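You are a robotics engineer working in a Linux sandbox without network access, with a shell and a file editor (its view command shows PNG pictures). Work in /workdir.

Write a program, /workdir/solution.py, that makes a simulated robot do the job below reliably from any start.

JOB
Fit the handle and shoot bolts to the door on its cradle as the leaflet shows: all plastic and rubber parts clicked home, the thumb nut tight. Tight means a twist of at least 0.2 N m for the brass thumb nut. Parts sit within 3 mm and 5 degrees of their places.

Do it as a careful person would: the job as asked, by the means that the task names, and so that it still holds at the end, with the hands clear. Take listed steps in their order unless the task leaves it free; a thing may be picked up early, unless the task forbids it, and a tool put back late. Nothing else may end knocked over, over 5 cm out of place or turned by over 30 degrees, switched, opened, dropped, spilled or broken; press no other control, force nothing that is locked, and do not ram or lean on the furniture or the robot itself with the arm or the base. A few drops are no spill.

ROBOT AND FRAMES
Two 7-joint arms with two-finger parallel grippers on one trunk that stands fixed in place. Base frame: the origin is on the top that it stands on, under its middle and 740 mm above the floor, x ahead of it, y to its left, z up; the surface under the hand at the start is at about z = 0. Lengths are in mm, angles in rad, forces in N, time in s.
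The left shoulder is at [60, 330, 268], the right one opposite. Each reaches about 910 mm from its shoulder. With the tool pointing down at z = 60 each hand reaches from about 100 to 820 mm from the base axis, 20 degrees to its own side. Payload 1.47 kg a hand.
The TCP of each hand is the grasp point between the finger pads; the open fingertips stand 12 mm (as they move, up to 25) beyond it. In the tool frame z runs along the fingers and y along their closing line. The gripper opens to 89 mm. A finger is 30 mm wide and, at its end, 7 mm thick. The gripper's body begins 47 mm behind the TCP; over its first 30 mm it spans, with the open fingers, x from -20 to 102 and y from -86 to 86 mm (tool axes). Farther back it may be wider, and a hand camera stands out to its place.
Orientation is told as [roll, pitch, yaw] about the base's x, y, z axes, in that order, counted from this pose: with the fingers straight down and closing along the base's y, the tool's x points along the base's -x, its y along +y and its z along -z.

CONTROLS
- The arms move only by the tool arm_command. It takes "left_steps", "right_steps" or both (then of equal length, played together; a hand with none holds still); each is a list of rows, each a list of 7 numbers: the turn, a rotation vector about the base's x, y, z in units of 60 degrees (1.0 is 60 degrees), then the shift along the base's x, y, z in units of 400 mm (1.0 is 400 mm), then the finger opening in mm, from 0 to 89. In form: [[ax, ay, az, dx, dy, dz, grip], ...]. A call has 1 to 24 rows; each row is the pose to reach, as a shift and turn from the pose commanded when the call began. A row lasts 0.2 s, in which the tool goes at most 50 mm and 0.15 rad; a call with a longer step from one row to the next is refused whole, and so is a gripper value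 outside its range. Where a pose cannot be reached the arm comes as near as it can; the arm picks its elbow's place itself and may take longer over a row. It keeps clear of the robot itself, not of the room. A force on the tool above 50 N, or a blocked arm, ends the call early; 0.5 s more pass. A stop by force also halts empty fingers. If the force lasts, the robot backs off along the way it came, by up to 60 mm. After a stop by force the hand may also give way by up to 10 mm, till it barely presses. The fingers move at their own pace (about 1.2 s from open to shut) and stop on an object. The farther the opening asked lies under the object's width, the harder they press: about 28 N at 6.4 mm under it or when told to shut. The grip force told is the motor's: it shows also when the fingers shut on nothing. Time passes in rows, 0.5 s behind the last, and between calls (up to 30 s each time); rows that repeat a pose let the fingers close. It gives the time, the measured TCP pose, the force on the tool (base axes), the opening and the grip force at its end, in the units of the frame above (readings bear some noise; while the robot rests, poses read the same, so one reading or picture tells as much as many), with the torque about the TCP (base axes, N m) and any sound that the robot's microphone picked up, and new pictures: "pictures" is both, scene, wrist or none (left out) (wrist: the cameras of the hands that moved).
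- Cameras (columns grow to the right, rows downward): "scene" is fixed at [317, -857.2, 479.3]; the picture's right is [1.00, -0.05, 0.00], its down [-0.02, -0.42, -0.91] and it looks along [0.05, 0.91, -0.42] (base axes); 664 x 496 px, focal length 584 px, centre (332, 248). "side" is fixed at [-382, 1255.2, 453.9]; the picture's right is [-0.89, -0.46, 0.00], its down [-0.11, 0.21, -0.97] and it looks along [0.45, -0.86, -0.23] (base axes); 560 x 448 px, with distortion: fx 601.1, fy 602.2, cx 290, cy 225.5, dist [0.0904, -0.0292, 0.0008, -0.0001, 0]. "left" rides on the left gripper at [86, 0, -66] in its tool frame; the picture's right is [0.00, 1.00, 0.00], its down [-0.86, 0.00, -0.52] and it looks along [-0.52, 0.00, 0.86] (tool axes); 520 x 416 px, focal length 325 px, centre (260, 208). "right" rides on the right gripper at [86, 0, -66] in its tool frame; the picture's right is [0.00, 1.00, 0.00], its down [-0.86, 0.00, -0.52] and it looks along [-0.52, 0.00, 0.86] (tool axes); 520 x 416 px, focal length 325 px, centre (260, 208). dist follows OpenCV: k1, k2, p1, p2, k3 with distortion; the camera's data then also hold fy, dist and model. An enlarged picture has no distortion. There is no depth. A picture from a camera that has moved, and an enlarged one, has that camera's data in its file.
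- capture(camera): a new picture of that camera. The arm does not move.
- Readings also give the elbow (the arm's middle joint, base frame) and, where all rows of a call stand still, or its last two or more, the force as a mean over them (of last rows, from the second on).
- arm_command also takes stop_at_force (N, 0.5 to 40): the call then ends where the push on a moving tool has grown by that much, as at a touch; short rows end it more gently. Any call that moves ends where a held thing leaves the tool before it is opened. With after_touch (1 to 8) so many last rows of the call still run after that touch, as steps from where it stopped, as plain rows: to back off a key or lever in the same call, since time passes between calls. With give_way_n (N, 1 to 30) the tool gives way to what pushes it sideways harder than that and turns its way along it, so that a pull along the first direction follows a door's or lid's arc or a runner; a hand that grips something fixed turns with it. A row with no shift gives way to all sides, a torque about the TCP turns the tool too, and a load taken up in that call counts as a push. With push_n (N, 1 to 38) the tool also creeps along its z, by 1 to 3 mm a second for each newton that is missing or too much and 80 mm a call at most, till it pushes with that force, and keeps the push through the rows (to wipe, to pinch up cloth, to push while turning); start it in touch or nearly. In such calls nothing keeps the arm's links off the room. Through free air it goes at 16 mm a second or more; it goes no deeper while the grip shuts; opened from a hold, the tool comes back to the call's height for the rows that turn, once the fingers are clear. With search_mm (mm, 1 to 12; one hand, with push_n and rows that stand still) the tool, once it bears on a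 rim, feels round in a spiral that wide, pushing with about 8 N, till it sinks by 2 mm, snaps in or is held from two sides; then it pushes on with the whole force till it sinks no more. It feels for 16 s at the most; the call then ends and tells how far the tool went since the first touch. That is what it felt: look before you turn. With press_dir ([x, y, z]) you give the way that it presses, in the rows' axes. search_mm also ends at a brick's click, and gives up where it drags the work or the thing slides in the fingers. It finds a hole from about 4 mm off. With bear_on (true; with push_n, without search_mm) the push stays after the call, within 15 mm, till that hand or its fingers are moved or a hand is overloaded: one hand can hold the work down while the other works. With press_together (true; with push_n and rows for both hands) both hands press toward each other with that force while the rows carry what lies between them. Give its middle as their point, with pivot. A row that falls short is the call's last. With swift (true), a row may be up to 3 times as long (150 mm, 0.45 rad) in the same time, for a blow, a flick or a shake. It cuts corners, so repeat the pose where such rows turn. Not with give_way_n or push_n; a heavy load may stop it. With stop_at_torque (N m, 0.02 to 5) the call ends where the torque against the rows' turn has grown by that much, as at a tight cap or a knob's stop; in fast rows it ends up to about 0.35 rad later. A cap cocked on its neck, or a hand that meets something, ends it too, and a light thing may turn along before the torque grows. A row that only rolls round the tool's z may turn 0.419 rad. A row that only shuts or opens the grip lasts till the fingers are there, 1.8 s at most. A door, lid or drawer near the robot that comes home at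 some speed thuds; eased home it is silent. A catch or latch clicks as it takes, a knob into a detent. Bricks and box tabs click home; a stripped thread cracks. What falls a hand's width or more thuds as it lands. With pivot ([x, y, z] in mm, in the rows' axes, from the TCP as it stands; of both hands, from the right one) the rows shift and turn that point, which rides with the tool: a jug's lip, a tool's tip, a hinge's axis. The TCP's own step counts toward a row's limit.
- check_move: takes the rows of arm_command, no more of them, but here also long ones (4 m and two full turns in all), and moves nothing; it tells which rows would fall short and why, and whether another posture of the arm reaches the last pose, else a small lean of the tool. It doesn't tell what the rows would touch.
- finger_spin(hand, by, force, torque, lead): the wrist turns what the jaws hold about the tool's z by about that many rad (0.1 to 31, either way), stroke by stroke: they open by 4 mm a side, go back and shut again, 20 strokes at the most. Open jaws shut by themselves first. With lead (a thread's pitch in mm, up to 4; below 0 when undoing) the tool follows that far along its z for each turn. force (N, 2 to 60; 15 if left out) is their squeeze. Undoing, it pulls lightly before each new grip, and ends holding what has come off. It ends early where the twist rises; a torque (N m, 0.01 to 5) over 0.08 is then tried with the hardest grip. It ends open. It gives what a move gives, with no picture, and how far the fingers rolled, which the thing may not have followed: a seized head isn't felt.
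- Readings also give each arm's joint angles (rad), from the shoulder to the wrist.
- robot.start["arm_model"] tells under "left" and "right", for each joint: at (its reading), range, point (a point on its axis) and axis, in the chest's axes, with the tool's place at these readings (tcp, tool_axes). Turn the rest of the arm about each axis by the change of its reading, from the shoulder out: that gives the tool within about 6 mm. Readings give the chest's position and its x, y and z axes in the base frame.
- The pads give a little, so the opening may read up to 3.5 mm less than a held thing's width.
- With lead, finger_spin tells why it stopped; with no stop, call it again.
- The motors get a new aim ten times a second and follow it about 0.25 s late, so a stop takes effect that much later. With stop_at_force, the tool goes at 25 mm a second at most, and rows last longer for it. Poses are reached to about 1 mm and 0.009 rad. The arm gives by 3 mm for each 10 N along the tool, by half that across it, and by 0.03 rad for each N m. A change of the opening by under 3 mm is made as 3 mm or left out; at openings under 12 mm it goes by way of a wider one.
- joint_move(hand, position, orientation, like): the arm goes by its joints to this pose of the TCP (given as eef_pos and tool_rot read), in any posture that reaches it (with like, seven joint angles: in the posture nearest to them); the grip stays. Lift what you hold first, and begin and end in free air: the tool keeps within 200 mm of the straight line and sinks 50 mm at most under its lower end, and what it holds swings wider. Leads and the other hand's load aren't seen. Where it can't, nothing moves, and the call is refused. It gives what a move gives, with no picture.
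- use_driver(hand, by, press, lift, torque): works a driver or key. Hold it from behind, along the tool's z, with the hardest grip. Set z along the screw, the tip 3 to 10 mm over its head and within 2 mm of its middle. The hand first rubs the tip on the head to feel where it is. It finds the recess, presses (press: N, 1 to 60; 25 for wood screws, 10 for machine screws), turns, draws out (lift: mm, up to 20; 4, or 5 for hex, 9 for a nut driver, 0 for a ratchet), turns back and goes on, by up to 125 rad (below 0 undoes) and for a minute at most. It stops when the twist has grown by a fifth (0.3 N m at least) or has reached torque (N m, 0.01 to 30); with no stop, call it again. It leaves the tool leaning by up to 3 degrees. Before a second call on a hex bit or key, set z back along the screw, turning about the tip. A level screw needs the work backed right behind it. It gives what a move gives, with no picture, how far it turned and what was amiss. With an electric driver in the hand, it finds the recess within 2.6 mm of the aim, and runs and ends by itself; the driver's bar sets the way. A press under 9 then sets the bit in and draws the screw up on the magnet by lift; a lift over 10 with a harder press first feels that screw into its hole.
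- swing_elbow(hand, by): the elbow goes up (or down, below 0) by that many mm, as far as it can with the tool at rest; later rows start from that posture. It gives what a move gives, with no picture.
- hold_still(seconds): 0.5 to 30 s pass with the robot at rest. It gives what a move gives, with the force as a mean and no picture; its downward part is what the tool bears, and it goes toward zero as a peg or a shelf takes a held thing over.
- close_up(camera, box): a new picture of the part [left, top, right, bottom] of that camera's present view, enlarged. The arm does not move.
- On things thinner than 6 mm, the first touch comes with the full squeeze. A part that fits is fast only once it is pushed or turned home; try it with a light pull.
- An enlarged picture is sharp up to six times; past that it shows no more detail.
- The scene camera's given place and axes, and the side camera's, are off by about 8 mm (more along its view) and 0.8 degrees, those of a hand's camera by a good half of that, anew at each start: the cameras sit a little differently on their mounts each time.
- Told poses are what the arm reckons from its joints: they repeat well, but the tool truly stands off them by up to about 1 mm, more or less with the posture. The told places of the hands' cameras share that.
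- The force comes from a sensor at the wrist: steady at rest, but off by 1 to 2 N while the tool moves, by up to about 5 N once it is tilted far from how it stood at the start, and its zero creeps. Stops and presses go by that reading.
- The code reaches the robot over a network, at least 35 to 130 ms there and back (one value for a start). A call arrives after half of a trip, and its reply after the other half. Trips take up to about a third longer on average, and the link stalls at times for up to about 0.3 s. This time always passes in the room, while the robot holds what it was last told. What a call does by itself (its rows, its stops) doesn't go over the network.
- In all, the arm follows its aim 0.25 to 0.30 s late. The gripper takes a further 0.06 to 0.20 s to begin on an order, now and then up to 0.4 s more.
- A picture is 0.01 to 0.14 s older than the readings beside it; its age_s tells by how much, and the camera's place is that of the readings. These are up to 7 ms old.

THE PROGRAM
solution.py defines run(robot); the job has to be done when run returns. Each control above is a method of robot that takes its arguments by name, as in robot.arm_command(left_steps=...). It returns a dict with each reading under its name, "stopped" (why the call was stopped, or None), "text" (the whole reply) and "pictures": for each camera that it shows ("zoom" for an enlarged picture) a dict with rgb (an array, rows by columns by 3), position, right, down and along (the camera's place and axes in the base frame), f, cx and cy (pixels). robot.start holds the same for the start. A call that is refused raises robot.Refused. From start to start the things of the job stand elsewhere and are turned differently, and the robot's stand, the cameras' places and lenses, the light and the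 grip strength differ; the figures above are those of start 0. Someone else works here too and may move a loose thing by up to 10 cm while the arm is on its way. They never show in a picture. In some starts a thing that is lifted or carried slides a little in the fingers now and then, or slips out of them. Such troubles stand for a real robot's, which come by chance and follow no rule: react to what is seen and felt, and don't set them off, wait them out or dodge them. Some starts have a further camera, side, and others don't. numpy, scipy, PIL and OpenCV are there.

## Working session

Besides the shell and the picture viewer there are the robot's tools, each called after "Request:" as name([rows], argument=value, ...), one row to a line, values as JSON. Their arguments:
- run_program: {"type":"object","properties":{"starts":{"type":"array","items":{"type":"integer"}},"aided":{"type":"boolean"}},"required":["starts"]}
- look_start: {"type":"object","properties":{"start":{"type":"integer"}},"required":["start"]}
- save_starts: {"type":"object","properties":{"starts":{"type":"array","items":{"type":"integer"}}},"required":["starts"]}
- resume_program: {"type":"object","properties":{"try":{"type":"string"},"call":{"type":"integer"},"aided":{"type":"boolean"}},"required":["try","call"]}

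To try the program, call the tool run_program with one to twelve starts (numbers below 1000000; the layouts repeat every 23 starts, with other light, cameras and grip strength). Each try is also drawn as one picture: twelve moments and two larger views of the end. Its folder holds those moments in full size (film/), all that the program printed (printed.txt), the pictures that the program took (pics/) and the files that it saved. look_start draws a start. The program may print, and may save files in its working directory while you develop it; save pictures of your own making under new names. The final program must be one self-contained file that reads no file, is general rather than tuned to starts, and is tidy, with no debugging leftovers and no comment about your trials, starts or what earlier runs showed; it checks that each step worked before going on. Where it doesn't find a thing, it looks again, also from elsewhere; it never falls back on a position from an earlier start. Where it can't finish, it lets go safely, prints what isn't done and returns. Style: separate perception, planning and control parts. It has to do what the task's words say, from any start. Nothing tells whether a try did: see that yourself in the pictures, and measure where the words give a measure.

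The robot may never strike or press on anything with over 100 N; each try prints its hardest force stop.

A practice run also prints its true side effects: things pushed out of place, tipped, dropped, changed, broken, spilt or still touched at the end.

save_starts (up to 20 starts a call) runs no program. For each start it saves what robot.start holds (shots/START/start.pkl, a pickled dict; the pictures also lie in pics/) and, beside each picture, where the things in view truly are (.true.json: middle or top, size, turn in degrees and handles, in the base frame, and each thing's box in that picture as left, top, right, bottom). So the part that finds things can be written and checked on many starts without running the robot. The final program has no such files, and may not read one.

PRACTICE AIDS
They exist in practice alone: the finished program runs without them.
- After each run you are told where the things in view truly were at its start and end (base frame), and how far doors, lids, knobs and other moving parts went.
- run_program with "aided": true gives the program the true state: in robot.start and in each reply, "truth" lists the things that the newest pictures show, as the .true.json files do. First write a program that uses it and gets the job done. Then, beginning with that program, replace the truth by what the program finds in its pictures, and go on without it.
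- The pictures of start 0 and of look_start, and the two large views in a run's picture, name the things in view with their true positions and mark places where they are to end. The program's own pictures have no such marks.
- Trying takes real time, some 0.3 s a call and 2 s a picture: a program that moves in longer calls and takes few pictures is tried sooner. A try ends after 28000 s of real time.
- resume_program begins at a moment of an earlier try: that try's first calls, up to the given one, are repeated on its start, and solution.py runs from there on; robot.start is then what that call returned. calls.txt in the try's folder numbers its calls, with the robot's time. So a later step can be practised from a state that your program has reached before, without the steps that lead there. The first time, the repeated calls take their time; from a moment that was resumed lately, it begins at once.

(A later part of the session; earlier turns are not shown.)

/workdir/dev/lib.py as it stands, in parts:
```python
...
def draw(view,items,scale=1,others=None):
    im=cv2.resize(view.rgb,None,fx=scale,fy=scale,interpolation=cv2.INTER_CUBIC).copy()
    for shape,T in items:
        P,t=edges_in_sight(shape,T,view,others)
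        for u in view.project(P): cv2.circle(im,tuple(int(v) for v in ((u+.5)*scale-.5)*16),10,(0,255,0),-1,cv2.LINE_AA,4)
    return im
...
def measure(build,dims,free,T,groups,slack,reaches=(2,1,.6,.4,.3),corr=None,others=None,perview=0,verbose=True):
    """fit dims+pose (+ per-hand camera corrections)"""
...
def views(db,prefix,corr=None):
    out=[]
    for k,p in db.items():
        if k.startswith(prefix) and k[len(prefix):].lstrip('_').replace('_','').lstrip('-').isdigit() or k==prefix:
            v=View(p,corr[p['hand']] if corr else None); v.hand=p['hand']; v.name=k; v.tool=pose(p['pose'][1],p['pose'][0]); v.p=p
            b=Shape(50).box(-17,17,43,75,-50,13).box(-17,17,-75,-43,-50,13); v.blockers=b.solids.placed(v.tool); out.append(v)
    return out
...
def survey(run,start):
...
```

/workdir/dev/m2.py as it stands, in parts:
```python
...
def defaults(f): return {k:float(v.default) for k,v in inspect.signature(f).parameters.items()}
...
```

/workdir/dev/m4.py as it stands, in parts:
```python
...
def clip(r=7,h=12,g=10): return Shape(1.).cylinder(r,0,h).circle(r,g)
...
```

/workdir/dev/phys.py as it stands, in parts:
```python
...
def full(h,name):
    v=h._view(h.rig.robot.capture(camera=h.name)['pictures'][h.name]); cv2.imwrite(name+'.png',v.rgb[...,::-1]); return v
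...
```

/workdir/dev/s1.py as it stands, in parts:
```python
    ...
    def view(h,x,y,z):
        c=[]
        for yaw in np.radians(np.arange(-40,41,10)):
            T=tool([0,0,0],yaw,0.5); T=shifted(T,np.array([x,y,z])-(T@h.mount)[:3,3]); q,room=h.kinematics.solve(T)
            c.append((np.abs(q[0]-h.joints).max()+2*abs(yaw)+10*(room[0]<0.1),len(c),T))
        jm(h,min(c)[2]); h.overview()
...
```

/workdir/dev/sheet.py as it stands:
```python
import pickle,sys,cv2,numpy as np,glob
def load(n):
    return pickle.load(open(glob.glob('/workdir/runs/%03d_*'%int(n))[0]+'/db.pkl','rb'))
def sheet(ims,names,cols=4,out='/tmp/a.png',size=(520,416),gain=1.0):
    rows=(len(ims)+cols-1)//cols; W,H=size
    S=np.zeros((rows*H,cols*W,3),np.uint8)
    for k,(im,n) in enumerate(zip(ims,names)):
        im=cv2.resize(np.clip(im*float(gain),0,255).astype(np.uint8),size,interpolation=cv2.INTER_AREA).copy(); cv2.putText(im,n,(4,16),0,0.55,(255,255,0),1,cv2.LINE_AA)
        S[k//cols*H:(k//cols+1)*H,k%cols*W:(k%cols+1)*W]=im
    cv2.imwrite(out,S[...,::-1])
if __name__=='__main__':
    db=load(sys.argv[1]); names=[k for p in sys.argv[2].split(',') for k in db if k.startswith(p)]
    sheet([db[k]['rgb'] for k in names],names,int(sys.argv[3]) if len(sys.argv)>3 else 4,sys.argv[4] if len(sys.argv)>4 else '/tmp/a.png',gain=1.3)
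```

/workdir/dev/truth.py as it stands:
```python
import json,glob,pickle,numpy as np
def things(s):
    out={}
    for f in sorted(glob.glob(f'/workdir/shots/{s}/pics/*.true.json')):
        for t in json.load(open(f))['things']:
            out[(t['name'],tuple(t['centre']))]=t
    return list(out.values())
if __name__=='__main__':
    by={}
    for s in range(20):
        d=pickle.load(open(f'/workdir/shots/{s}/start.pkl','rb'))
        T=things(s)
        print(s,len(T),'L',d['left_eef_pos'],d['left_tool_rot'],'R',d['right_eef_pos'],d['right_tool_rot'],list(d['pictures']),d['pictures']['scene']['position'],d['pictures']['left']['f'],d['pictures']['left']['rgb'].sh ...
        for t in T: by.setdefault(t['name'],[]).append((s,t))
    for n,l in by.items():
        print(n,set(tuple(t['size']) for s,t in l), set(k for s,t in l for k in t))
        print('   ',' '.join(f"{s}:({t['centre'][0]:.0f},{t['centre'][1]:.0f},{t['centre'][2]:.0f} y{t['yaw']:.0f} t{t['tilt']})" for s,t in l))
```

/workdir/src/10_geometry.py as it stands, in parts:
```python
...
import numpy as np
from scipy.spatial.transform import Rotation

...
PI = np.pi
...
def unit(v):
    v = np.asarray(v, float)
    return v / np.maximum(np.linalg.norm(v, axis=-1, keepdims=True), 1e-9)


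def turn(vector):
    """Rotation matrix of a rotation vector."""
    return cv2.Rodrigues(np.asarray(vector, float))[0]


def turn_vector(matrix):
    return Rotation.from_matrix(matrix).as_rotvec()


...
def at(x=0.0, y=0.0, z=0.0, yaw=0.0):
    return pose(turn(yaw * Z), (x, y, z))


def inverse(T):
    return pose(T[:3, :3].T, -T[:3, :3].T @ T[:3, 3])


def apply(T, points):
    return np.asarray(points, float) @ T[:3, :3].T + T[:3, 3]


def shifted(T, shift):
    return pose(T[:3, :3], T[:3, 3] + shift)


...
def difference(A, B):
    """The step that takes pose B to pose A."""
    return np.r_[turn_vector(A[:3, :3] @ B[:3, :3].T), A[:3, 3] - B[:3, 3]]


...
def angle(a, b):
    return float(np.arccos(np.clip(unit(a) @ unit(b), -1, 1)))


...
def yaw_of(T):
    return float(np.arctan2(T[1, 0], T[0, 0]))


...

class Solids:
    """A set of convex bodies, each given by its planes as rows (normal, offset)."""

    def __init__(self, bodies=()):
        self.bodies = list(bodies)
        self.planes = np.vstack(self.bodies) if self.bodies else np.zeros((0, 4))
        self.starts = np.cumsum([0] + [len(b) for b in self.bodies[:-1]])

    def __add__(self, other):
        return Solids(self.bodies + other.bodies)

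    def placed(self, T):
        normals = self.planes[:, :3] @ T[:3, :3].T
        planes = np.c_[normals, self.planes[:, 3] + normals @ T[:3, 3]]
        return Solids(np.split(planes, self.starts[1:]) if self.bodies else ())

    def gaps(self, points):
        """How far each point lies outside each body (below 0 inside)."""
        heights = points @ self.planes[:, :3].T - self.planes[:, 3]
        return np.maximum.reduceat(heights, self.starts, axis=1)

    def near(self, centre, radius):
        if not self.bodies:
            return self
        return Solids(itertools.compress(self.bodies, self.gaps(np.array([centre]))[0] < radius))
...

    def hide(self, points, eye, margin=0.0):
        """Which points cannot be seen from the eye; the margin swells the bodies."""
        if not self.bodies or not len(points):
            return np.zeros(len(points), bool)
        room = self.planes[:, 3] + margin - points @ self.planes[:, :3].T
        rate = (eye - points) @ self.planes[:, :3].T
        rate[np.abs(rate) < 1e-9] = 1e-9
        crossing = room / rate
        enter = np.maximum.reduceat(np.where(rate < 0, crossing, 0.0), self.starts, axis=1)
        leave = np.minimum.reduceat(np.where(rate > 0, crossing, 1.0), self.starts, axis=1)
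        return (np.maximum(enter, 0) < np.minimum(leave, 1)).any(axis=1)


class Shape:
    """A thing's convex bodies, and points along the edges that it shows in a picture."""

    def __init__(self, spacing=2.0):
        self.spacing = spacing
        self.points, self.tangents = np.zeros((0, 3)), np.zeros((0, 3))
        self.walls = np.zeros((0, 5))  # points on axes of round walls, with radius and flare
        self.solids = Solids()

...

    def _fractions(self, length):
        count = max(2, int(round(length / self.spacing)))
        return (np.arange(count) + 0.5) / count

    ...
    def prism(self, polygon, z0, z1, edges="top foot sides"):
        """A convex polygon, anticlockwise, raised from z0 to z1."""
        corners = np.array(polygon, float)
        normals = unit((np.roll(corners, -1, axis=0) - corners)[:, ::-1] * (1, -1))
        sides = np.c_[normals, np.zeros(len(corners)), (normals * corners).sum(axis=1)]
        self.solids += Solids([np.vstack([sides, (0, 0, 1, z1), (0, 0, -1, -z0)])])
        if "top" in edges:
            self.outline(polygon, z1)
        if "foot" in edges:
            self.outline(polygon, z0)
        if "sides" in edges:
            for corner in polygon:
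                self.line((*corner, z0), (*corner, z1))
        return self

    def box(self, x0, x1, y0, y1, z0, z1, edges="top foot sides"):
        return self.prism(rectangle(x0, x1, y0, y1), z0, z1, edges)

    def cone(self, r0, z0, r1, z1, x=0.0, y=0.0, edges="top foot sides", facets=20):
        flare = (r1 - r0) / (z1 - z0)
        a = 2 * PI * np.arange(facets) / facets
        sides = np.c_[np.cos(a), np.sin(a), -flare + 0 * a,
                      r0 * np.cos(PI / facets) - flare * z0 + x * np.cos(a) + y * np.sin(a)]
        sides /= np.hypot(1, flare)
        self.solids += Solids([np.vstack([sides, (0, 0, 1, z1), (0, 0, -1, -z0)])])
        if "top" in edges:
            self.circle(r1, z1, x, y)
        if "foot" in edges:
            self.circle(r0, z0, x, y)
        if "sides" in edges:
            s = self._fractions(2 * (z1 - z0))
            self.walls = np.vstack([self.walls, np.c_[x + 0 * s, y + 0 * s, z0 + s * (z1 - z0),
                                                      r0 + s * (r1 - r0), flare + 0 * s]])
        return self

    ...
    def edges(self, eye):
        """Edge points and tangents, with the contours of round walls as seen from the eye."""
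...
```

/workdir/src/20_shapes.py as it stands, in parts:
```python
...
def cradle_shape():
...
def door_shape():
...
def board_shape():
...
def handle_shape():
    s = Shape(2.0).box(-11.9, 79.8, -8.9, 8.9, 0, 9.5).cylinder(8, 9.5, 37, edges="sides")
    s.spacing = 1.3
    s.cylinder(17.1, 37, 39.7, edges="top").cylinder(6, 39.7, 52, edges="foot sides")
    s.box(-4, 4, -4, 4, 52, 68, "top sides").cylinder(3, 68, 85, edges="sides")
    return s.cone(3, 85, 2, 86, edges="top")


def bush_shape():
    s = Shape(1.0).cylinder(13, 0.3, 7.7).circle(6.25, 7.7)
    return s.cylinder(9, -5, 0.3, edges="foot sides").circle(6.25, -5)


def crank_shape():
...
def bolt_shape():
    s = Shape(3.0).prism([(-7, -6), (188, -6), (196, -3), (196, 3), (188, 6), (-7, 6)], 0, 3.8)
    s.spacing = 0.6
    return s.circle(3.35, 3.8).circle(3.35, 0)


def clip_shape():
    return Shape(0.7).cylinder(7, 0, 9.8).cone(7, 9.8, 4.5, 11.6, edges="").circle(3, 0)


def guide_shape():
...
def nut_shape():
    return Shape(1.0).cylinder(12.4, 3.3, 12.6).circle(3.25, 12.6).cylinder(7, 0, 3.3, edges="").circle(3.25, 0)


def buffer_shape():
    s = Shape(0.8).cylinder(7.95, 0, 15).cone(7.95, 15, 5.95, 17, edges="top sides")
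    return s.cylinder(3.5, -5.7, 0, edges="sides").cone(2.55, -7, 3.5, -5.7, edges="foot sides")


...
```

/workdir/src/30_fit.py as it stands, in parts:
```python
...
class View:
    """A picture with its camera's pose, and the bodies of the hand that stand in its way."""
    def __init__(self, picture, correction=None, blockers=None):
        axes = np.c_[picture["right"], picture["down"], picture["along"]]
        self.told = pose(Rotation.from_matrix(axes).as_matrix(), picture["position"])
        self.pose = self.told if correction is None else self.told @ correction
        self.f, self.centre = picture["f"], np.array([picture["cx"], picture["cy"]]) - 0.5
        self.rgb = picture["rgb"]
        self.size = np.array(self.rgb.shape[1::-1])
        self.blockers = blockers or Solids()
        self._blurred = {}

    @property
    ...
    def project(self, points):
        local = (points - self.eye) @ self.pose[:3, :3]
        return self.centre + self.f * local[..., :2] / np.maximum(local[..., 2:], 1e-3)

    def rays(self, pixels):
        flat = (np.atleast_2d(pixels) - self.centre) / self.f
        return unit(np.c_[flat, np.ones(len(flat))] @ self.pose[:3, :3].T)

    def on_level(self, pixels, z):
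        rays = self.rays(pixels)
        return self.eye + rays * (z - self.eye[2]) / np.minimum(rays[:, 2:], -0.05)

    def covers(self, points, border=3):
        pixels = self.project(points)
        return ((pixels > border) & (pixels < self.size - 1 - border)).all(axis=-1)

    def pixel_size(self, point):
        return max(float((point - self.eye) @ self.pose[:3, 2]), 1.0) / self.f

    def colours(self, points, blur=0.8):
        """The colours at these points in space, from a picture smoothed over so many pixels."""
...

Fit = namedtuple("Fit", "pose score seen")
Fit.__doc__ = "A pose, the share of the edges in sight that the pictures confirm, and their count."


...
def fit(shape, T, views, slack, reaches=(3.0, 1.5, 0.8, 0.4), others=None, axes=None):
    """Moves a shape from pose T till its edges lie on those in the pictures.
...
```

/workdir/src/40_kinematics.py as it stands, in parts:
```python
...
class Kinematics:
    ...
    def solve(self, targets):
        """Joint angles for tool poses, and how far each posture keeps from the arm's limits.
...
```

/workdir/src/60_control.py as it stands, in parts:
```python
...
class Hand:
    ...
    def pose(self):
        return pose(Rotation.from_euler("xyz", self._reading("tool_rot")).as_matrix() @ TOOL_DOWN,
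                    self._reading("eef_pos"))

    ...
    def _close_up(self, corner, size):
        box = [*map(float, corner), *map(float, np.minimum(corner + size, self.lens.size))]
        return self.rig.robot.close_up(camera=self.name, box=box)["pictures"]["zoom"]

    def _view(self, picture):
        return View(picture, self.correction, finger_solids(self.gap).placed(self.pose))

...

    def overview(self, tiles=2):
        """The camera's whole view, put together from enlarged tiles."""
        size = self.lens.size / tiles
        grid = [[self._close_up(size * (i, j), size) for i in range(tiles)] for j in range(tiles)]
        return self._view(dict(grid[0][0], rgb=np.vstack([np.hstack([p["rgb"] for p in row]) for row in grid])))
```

View /tmp/a.png

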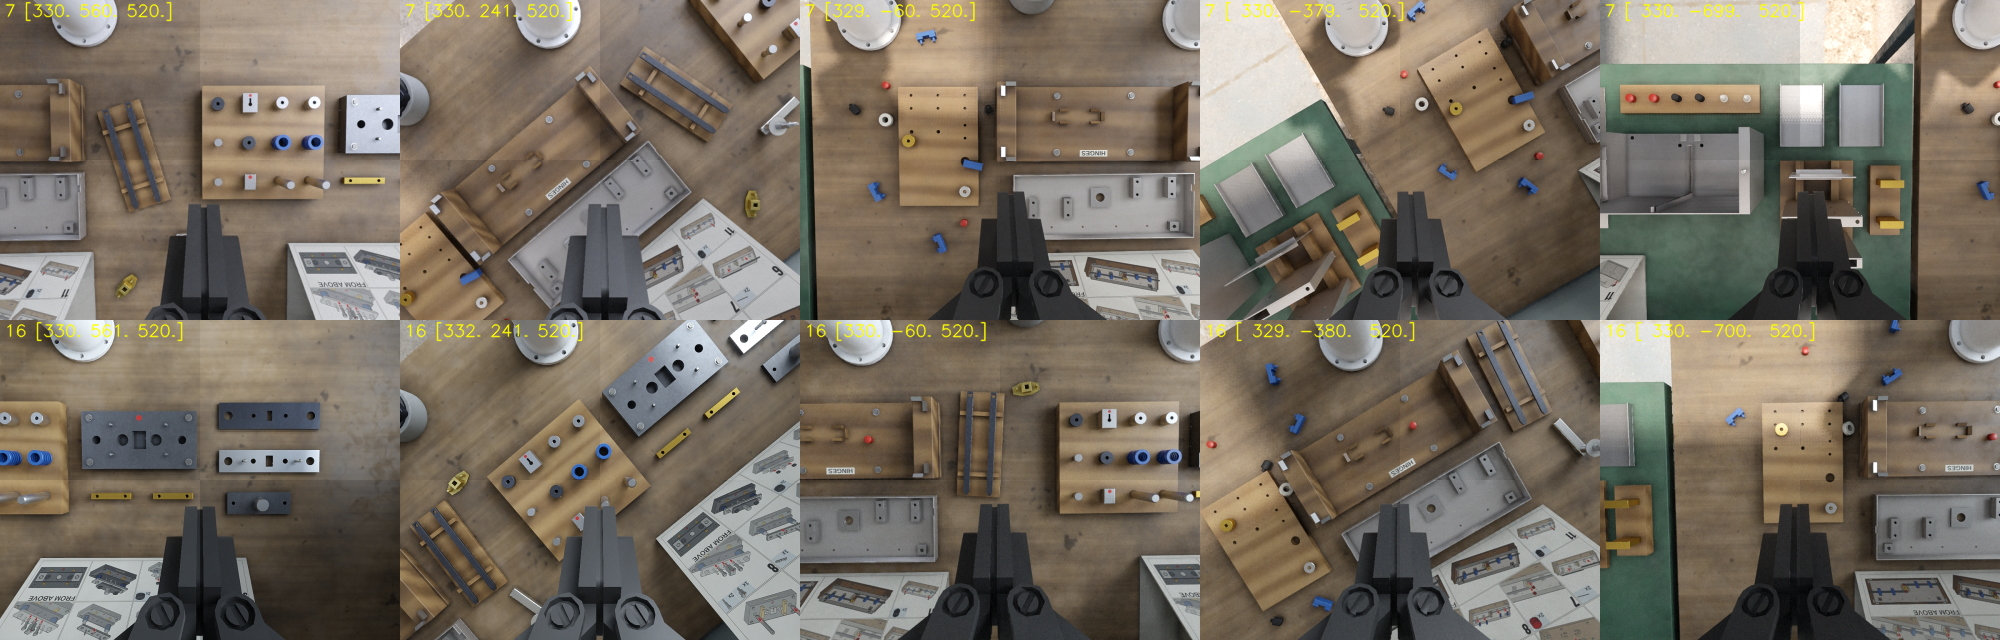

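```bash
cd /workdir
python3 - <<'E'
s=open('src/10_geometry.py').read()
old=s[s.index('class Solids:'):s.index('    def gaps(')]
new='''class Solids:
    """A set of convex bodies, each given by its planes as rows (normal, offset) and its corners."""

    def __init__(self, bodies=()):
        self.bodies = list(bodies)
        self.planes = np.vstack([planes for planes, _ in self.bodies] or [np.zeros((0, 4))])
        self.corners = np.vstack([corners for _, corners in self.bodies] or [np.zeros((0, 3))])
        self.starts = np.cumsum([0] + [len(planes) for planes, _ in self.bodies[:-1]])

    def __add__(self, other):
        return Solids(self.bodies + other.bodies)

    def placed(self, T):
        back = inverse(T) * (1, 1, 1, -1)
        return Solids((planes @ back, apply(T, corners)) for planes, corners in self.bodies)

'''
s=s.replace(old,new)
s=s.replace("        back = inverse(T) * (1, 1, 1, -1)\n","        back = pose(T[:3, :3].T, T[:3, :3].T @ T[:3, 3])\n")
s=s.replace("""        self.solids += Solids([np.vstack([sides, (0, 0, 1, z1), (0, 0, -1, -z0)])])
        if "top" in edges:
            self.outline""","""        self._body(sides, corners, z0, corners, z1)
        if "top" in edges:
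            self.outline""")
s=s.replace("""        sides /= np.hypot(1, flare)
        self.solids += Solids([np.vstack([sides, (0, 0, 1, z1), (0, 0, -1, -z0)])])
""","""        ring = np.c_[np.cos(a + PI / facets), np.sin(a + PI / facets)]
        self._body(sides / np.hypot(1, flare), (x, y) + r0 * ring, z0, (x, y) + r1 * ring, z1)
""")
s=s.replace("""    def _fractions(""","""    def _body(self, sides, foot, z0, top, z1):
        corners = np.vstack([np.c_[foot, np.full(len(foot), z0)], np.c_[top, np.full(len(top), z1)]])
        self.solids += Solids([(np.vstack([sides, (0, 0, 1, z1), (0, 0, -1, -z0)]), corners)])

    def _fractions(""")
old=s[s.index('    def hide('):s.index('class Shape:')]
new='''    def _spans(self, points, eye, margin):
        """Where the line from each point (0) to the eye (1) enters and leaves each body."""
        room = self.planes[:, 3] + margin - points @ self.planes[:, :3].T
        rate = (eye - points) @ self.planes[:, :3].T
        rate[np.abs(rate) < 1e-9] = 1e-9
        crossing = room / rate
        enter = np.maximum.reduceat(np.where(rate < 0, crossing, 0.0), self.starts, axis=1)
        leave = np.minimum.reduceat(np.where(rate > 0, crossing, 1.0), self.starts, axis=1)
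        return np.maximum(enter, 0), np.minimum(leave, 1)

    def hide(self, points, eye, margin=0.0):
        """Which points cannot be seen from the eye; the margin swells the bodies."""
        if not self.bodies or not len(points):
            return np.zeros(len(points), bool)
        enter, leave = self._spans(points, eye, margin)
        return (enter < leave).any(axis=1)

    def first_hit(self, points, eye):
        """What the eye meets first on its way to each point."""
        if not self.bodies:
            return points
        enter, leave = self._spans(points, eye, 0.0)
        return points + (eye - points) * np.where(enter < leave, leave, 0).max(axis=1, keepdims=True)


'''
s=s.replace(old,new)
s=s.replace("from scipy.spatial.transform","from scipy.optimize import least_squares\nfrom scipy.spatial.transform")
open('src/10_geometry.py','w').write(s)

s=open('src/30_fit.py').read()
s=s.replace("""        self._blurred = {}
""","""        self._blurred, self._fields = {}, {}
""")
s=s.replace("""

Fit = namedtuple""",'''
    def shrunk(self, scale):
        """The picture at a smaller scale, and where the hand leaves it free."""
        size = np.maximum(np.round(self.size * scale).astype(int), 8)
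        small = cv2.resize(self.rgb.astype(np.float32), size, interpolation=cv2.INTER_AREA)
        free = np.ones(small.shape[:2], np.uint8)
        for _, corners in self.blockers.bodies:
            outline = np.clip((self.project(corners) + 0.5) * size / self.size - 0.5, -1e4, 1e4)
            cv2.fillConvexPoly(free, cv2.convexHull(np.round(outline).astype(np.int32)), 0)
        return small, cv2.erode(free, np.ones((5, 5)))

    def edge_field(self, scale):
        """For each pixel of the shrunk picture, the edge there as a complex number of twice its angle."""
        scale = min(round(scale, 2), 1.0)
        if scale not in self._fields:
            small, free = self.shrunk(scale)
            small = cv2.GaussianBlur(small, (0, 0), 0.7)
            slope = cv2.Sobel(small, -1, 1, 0) + 1j * cv2.Sobel(small, -1, 0, 1)
            field = np.square(slope).sum(axis=2) / np.square(8 * (small.mean(axis=2) + 50))
            self._fields[scale] = np.pad(free * field / (np.abs(field) + 0.04 ** 2), 1).astype(np.complex64)
        return self._fields[scale]


Fit = namedtuple''')
s+='''def grid(centre, half_x, half_y, cell):
    """Level points around a centre."""
    xs, ys = (np.arange(-round(half / cell), round(half / cell) + 1) * cell for half in (half_x, half_y))
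    return np.stack(np.meshgrid(xs, ys, [0.0]), axis=-1).reshape(-1, 3) + centre


def search(shape, guesses, view, shifts, cell, count):
    """Tries a shape at each guessed pose with each shift; gives the poses that match a view best."""
    field = view.edge_field(view.pixel_size(guesses[0][:3, 3]) / cell)
    scale = (np.array(field.shape[::-1]) - 2) / view.size
    lens = np.array([[view.f * scale[0], 0, (view.centre[0] + 0.5) * scale[0] + 1],
                     [0, view.f * scale[1], (view.centre[1] + 0.5) * scale[1] + 1], [0, 0, 1]]) @ view.pose[:3, :3].T
    offsets, matches = (shifts @ lens.T).astype(np.float32), []
    for T in guesses:
        eye = apply(inverse(T), view.eye)
        points, tangents = shape.edges(eye)
        chosen = np.linspace(0, len(points) - 1, min(len(points), 240)).astype(int)
        chosen = chosen[~shape.solids.hide(points[chosen], eye, -0.12)]
        points, tangents = apply(T, points[chosen]), tangents[chosen] @ T[:3, :3].T
        along = (view.project(points + tangents) - view.project(points)) @ (1, 1j) * view.pixel_size(T[:3, 3])
        weights = -np.conj(along) ** 2 / (np.abs(along) + 1e-6) / np.abs(along).sum()
        u, v, w = ((points - view.eye) @ lens.T).astype(np.float32).T[:, None, :] + offsets.T[:, :, None]
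        columns = np.clip((u / w).astype(np.int32), 0, field.shape[1] - 1)
        rows = np.clip((v / w).astype(np.int32), 0, field.shape[0] - 1)
        scores = (field[rows, columns] @ weights.astype(np.complex64)).real
        for _ in range(min(count, 3)):
            best = scores.argmax()
            matches.append((scores[best], shifted(T, shifts[best])))
            scores[np.abs(shifts - shifts[best]).max(axis=1) < 8 * cell] = -1
    corners, distinct = shape.solids.corners[::5], []
    for score, T in sorted(matches, key=lambda match: -match[0]):
        if score < 0 or len(distinct) == count:
            break
        if all(np.abs(apply(T, corners) - apply(other, corners)).max() > 5 * cell for other in distinct):
            distinct.append(T)
    return distinct


def mount_correction(sightings):
    """How a camera truly sits on its hand, from (view, pose) sightings of a thing flat on the bench."""
    def misfits(p):
        correction, thing = pose(turn(p[:3]), p[3:6]), at(p[6], p[7], 0, p[8])
        errors = [difference(view.told @ correction @ inverse(view.pose) @ T, thing) for view, T in sightings]
        return np.r_[np.ravel(np.array(errors) / (0.004, 0.004, 0.002, 0.5, 0.5, 0.7)), p[:3] / 0.01, p[3:6] / 8]

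    T = sightings[0][1]
    solution = least_squares(misfits, np.r_[np.zeros(6), T[:2, 3], yaw_of(T)], loss="soft_l1", x_scale="jac")
    return pose(turn(solution.x[:3]), solution.x[3:6]), at(*solution.x[6:8], 0, solution.x[8])


'''
open('src/30_fit.py','w').write(s)
s=open('src/60_control.py').read()
old=s[s.index('    def overview('):]
new='''    def overview(self):
        """The camera's whole view, put together from four enlarged tiles of matched brightness."""
        size = self.lens.size / 2
        pictures = [self._close_up(size * corner, size) for corner in ((0, 0), (1, 0), (0, 1), (1, 1))]
        a, b, c, d = (picture["rgb"].astype(np.float32) + 1 for picture in pictures)
        b *= np.median(a[:, -1] / b[:, 0], axis=0)
        c *= np.median(a[-1] / c[0], axis=0)
        d *= np.median(b[-1] / d[0], axis=0)
        return self._view(dict(pictures[0], rgb=np.vstack([np.hstack([a, b]), np.hstack([c, d])])))


'''
s=s.replace(old,new); open('src/60_control.py','w').write(s)
s=open('dev/lib.py').read().replace("im=cv2.resize(view.rgb,None","im=cv2.resize(np.clip(view.rgb,0,255).astype(np.uint8),None"); open('dev/lib.py','w').write(s)
E
cd dev && cat > t2.py <<'E'
from lib import *
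import time
from truth import things
DOOR,CRADLE,BOARD=door_shape(),cradle_shape(),board_shape()
def calibrated(s):
    rig,V=survey(19,s); seen={}
    for v in V:
        t=time.time(); c=np.r_[450,v.eye[1],0]
        g=search(DOOR,[at(*c,a) for a in(-.06,0,.06)],v,grid([0,0,0],120,400,4),4,2)
        fs=[fit(DOOR,T,[v],[.03,.03,.05,8,8,15],(8,5,3,1.5,.8)) for T in g]; f=max(fs,key=lambda f:f.score*f.seen)
        if __name__=='__main__': print(s,v.hand.name,f.pose[:3,3],np.degrees(turn_vector(f.pose[:3,:3])),'%.2f'%f.score,f.seen,'%.1fs'%(time.time()-t))
        if f.score>.4 and f.seen>250: seen.setdefault(v.hand,[]).append((v,f.pose))
    for h,l in seen.items():
        h.correction,D=mount_correction(l)
        if __name__=='__main__': print(h.name,h.correction[:3,3],D[:3,3])
    for v in V: v.pose=v.told@v.hand.correction
    return rig,V,D
if __name__=='__main__':
  for s in (1,6,7,16):
    print([t['centre'] for t in things(s) if 'panel' in t['name']]); calibrated(s)
E
python3 t2.py
```

```text
[[445.0, -166.0, 13.0]]
1 left [443.47 731.94  -7.52] [-0.24 -0.7   0.17] 0.17 636 0.3s
1 right [ 443.2  -168.09    0.51] [ 0.1  -0.1   1.62] 0.80 625 0.3s
1 right [ 440.45 -168.47    0.19] [-0.06 -0.09  1.55] 0.80 764 0.3s
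1 right [ 417.8  -944.61    0.03] [ 0.42 -1.64  0.29] 0.20 726 0.2s
1 left [432.76 -64.1    1.34] [ 0.27 -2.73  1.51] 0.27 402 0.2s
right [ 3.16 -0.61  0.22] [ 441.28 -165.36    0.  ]
[[449.0, 23.0, 13.0]]
6 left [447.22 781.5   -6.89] [ 0.42 -0.2   0.06] 0.15 733 0.2s
6 right [443.28  22.21  -6.51] [-0.18 -0.43  1.4 ] 0.72 581 0.2s
6 right [442.63  22.33  -6.43] [-0.3  -0.08  1.42] 0.65 446 0.2s
6 right [ 418.31 -782.23  -12.35] [ 0.65 -0.75 -0.65] 0.19 664 0.3s
6 left [444.37  24.81   1.98] [ 0.2 -0.8  1.3] 0.55 337 0.2s
right [ 0.6   1.72 -6.14] [443.16  23.34   0.  ]
left [ 0.   -0.05  1.32] [437.9   23.06   0.  ]
[[444.0, 142.0, 13.0]]
7 left [412.23 743.98   4.15] [-0.14 -0.24 -1.33] 0.11 702 0.2s
7 right [444.87 147.03   0.86] [-0.22 -0.93  0.79] 0.71 695 0.2s
7 right [ 422.17 -643.73   -1.77] [ 1.43 -1.83  0.12] 0.19 651 0.2s
7 right [ 366.12 -954.83    0.92] [-0.94 -0.49  0.1 ] 0.17 611 0.2s
7 left [444.54 143.28  14.63] [ 0.2  -0.93  0.69] 0.71 387 0.2s
right [-0.    0.01 -0.14] [437.13 148.69   0.  ]
left [-0.   -0.3  13.28] [437.35 141.43   0.  ]
[[455.0, -366.0, 13.0]]
16 left [568.42 260.3    0.74] [ 0.53 -0.3  -4.06] 0.17 564 0.2s
16 right [ 449.65 -366.76    5.31] [-0.11 -0.39  0.42] 0.68 596 0.3s
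16 right [ 445.57 -365.54    5.29] [-0.11 -0.68  0.34] 0.72 504 0.2s
16 right [ 443.   -368.65    4.88] [-0.21 -0.27  0.41] 0.67 534 0.2s
16 left [443.19 480.99  -0.9 ] [0.36 0.26 0.  ] 0.17 731 0.2s
right [1.91 6.14 4.78] [ 449.66 -366.43    0.  ]
```

```bash
cd /workdir/dev && cat > t3.py <<'E'
from t2 import *
d=pickle.load(open('../shots/0/start.pkl','rb')); v=View(d['pictures']['scene'])
a,b=v.on_level([[470,338],[419,228]],0); print(a,b,np.linalg.norm(a-b))
n=unit(b-a)
for px,c in(((606,170),a),((505,103),b)):
    r=v.rays(px)[0]; p=v.eye+r*((c-v.eye)@n)/(r@n); print(p,p-c,np.linalg.norm(p-c))
print(v.on_level([[596,336],[590,290]],0))
rig,V,D=calibrated(16)
def ortho(v,x0,x1,y0,y1,z,c):
    xs,ys=np.arange(x0,x1,c),np.arange(y0,y1,c); G=np.stack(np.meshgrid(xs,ys,indexing='ij'),-1); G=np.concatenate([G,np.full(G.shape[:2]+(1,),z)],-1)
    im=np.clip(v.colours(G)*1.3,0,255).astype(np.uint8).copy()
    for x in range(int(np.ceil(x0/50))*50,x1,50): i=int((x-x0)/c); im[i,::4]=255; cv2.putText(im,str(x),(0,i),0,.4,(0,255,0))
    for y in range(int(np.ceil(y0/50))*50,y1,50): i=int((y-y0)/c); im[::4,i]=255; cv2.putText(im,str(y),(i,10),0,.4,(0,255,0))
    return im
cv2.imwrite('/tmp/a.png',ortho(V[1],150,620,-200,360,14,.62)[...,::-1])
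E
python3 t3.py
```

```text
[ 558.72 -144.29   -0.  ] [562.79 273.46  -0.  ] 417.77278458972233
[ 711.69 -145.78  253.96] [152.97  -1.49 253.96] 296.4811063267596
[714.58 271.98 260.37] [151.79  -1.48 260.37] 301.3930394475572
[[ 746.01 -148.96    0.  ]
 [ 801.03  -11.16    0.  ]]
```

View /tmp/a.png

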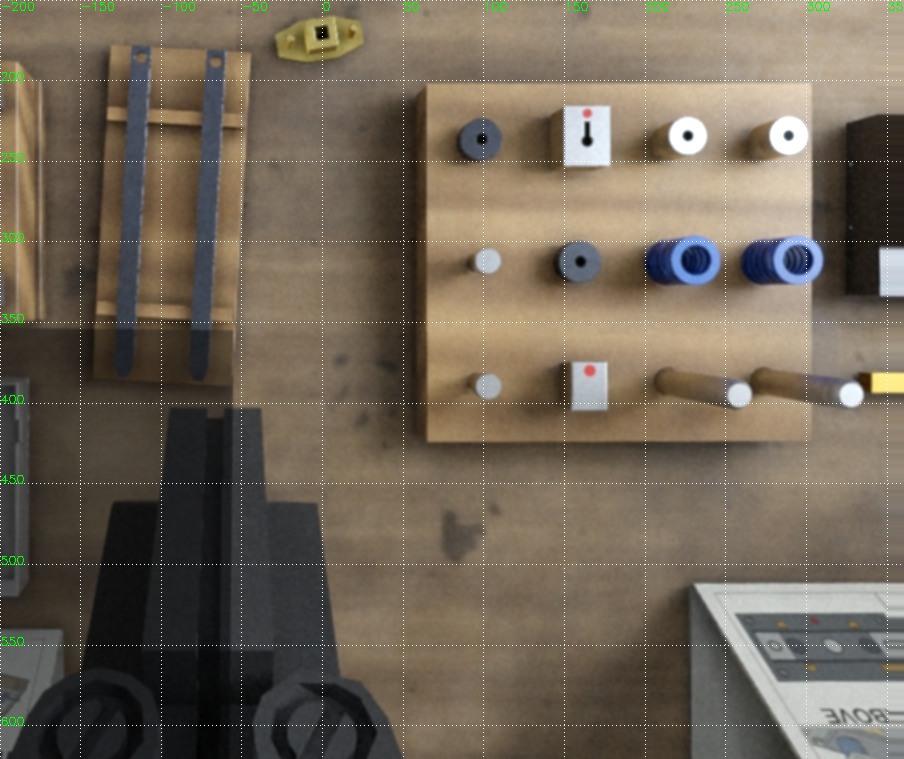

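```bash
cd /workdir/dev && cat > t4.py <<'E'
from t2 import *
from m2 import defaults
corr=pickle.load(open('corr0.pkl','rb')); db=load(7)
def rack(a=102,b=43,h=8,r0=-60,r1=60,w=4,rl=41):
    s=Shape(3.).box(-a,a,-b,b,0,h,'top foot')
    for r in(r0,r1): s.box(r-w,r+w,-rl,rl,h,17,'top')
    return s
B=bolt_shape().solids; oth=B.placed(at(299.8,435,17.2))+B.placed(at(299.8,389,17.2))
d=defaults(rack); measure(rack,d,list(d),at(394,412,0),views(db,'rack',corr),[.001,.001,.02,3,3,.1],reaches=(4,3,2,1.5,1,.6),others=oth)
def nb(a=106,b=114,h=32): return Shape(4.).box(-a,a,-b,b,0,h,'top')
cols={}
for s in(16,1,6,7):
    rig,V,D=calibrated(s)
    if s==16: d=defaults(nb); measure(nb,d,list(d),at(313,174,0),[V[1],V[4],V[0]],[.001,.001,.02,3,3,.1],reaches=(6,4,3,2,1.5,1),perview=2)
    pts=[(t['name'],np.array(t['centre'])+[0,0,3]) for t in things(s)]+[('table',np.r_[D[:2,3]+[-120,-420],0]),('board',np.r_[D[:2,3]+[-100,-285],14])]
    for n,c in pts:
        for v in V:
            if not v.covers(c,30) or v.blockers.hide(c[None],v.eye,5)[0]: continue
            P=grid(c,5,5,1); col=np.median(v.colours(P),0)+5; a=np.linspace(0,6.28,40); ring=np.median(v.colours(c+np.c_[26*np.cos(a),26*np.sin(a),0*a]),0)+5
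            cols.setdefault(n,[]).append(np.r_[np.log(col[0]/col[1]),np.log(col[1]/col[2]),np.log(col.mean()/ring.mean()),col.mean()])
for n,l in cols.items(): print('%-16s'%n,len(l),'lo',np.percentile(l,10,0),'med',np.median(l,0),'hi',np.percentile(l,90,0))
from scipy.spatial import ConvexHull
for n,S,com in(('bush',bush_shape(),[0,0,3]),('buffer',buffer_shape(),[0,0,7.3]),('nut',nut_shape(),[0,0,7.4]),('clip',clip_shape(),[0,0,6]),('guide',guide_shape(),[0,0,6.5]),('crank',crank_shape(),[0,0,5.5]),('handle',handle_shape(),[14,0,20])):
    H=ConvexHull(S.solids.corners); out=set()
    for eq,sx in zip(H.equations,H.simplices):
        P=H.points[sx]; w=np.linalg.solve(np.c_[(P[1:]-P[0]).T,eq[:3]],com-P[0])
        if min(w[0],w[1],1-w[0]-w[1])>-.02:
            out.add((round(np.degrees(np.arccos(-eq[2]))),0 if n in'bush buffer nut clip' else round(np.degrees(np.arctan2(abs(eq[1]),eq[0])))))
    print(n,sorted(out))
E
python3 t4.py
```

```text
pose [394.21 412.09  -0.06] [ 0.03 -0.    0.  ] score 0.63 medres 0.124
{'a': 105.16, 'b': 44.22, 'h': 7.11, 'r0': -60.24, 'r1': 59.76, 'w': 4.11, 'rl': 42.3}
pose [310.69 178.05   0.  ] [ 0.    0.01 -0.02] score 0.70 medres 0.091
{'a': 108.67, 'b': 116.77, 'h': 30.2}
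off [[2.3, -0.03, -4.64], [-1.23, 2.14, 4.48], [-2.09, -0.3, 0.2]]
door handle      5 lo [ 0.04  0.08 -0.15 64.06] med [ 0.08  0.11 -0.12 87.02] hi [  0.19   0.2    0.13 107.62]
loft door panel  5 lo [-0.02 -0.03 -0.13 78.59] med [ -0.    -0.    -0.08 116.91] hi [  0.07   0.06  -0.06 131.45]
bolt crank       9 lo [ 0.06  0.41 -0.23 64.29] med [ 0.11  0.57  0.02 90.96] hi [  0.2    0.83   0.25 103.77]
shoot bolt       20 lo [-0.09 -0.18 -0.28 59.6 ] med [-0.07 -0.15 -0.07 71.64] hi [  0.03  -0.02   0.15 113.85]
spindle washer   8 lo [ -0.01  -0.     0.17 113.6 ] med [  0.02   0.02   0.28 138.96] hi [  0.08   0.08   0.36 182.44]
spindle bush     8 lo [ 0.    0.03 -0.53 52.05] med [ 0.03  0.05  0.15 79.55] hi [  0.1    0.15   0.7  176.35]
push-on clip     15 lo [ 0.49  0.05 -0.29 61.53] med [ 0.93  0.15 -0.05 84.62] hi [  1.14   0.21   0.06 118.59]
door buffer      15 lo [-0.02 -0.07 -0.85 31.06] med [ 0.08  0.03 -0.7  50.21] hi [ 0.15  0.14 -0.52 63.16]
bolt guide       31 lo [-0.4  -0.54 -0.8  36.86] med [-0.16 -0.43 -0.36 57.49] hi [  0.05   0.05   0.18 110.41]
brass thumb nut  7 lo [  0.08   0.25  -0.01 102.97] med [  0.15   0.75   0.16 121.22] hi [  0.17   0.79   0.31 198.42]
table            9 lo [ 0.12  0.12 -0.28 67.59] med [ 0.18  0.2  -0.22 73.09] hi [  0.22   0.25   0.02 123.98]
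board            9 lo [ 0.14  0.23  0.02 94.18] med [  0.18   0.28   0.11 116.06] hi [  0.23   0.34   0.15 136.16]
bush [(0, 0), (53, 0), (90, 0), (180, 0)]
buffer [(0, 0), (90, 0), (135, 0), (180, 0)]
nut [(0, 0), (90, 0), (180, 0)]
clip [(0, 0), (90, 0), (180, 0)]
guide [(0, 180), (59, 0), (59, 180), (91, 0), (91, 90), (91, 180), (180, 180)]
crank [(0, 180), (108, 90), (110, 0), (110, 180), (180, 180)]
handle [(0, 180), (78, 90), (82, 180), (135, 0)]
```

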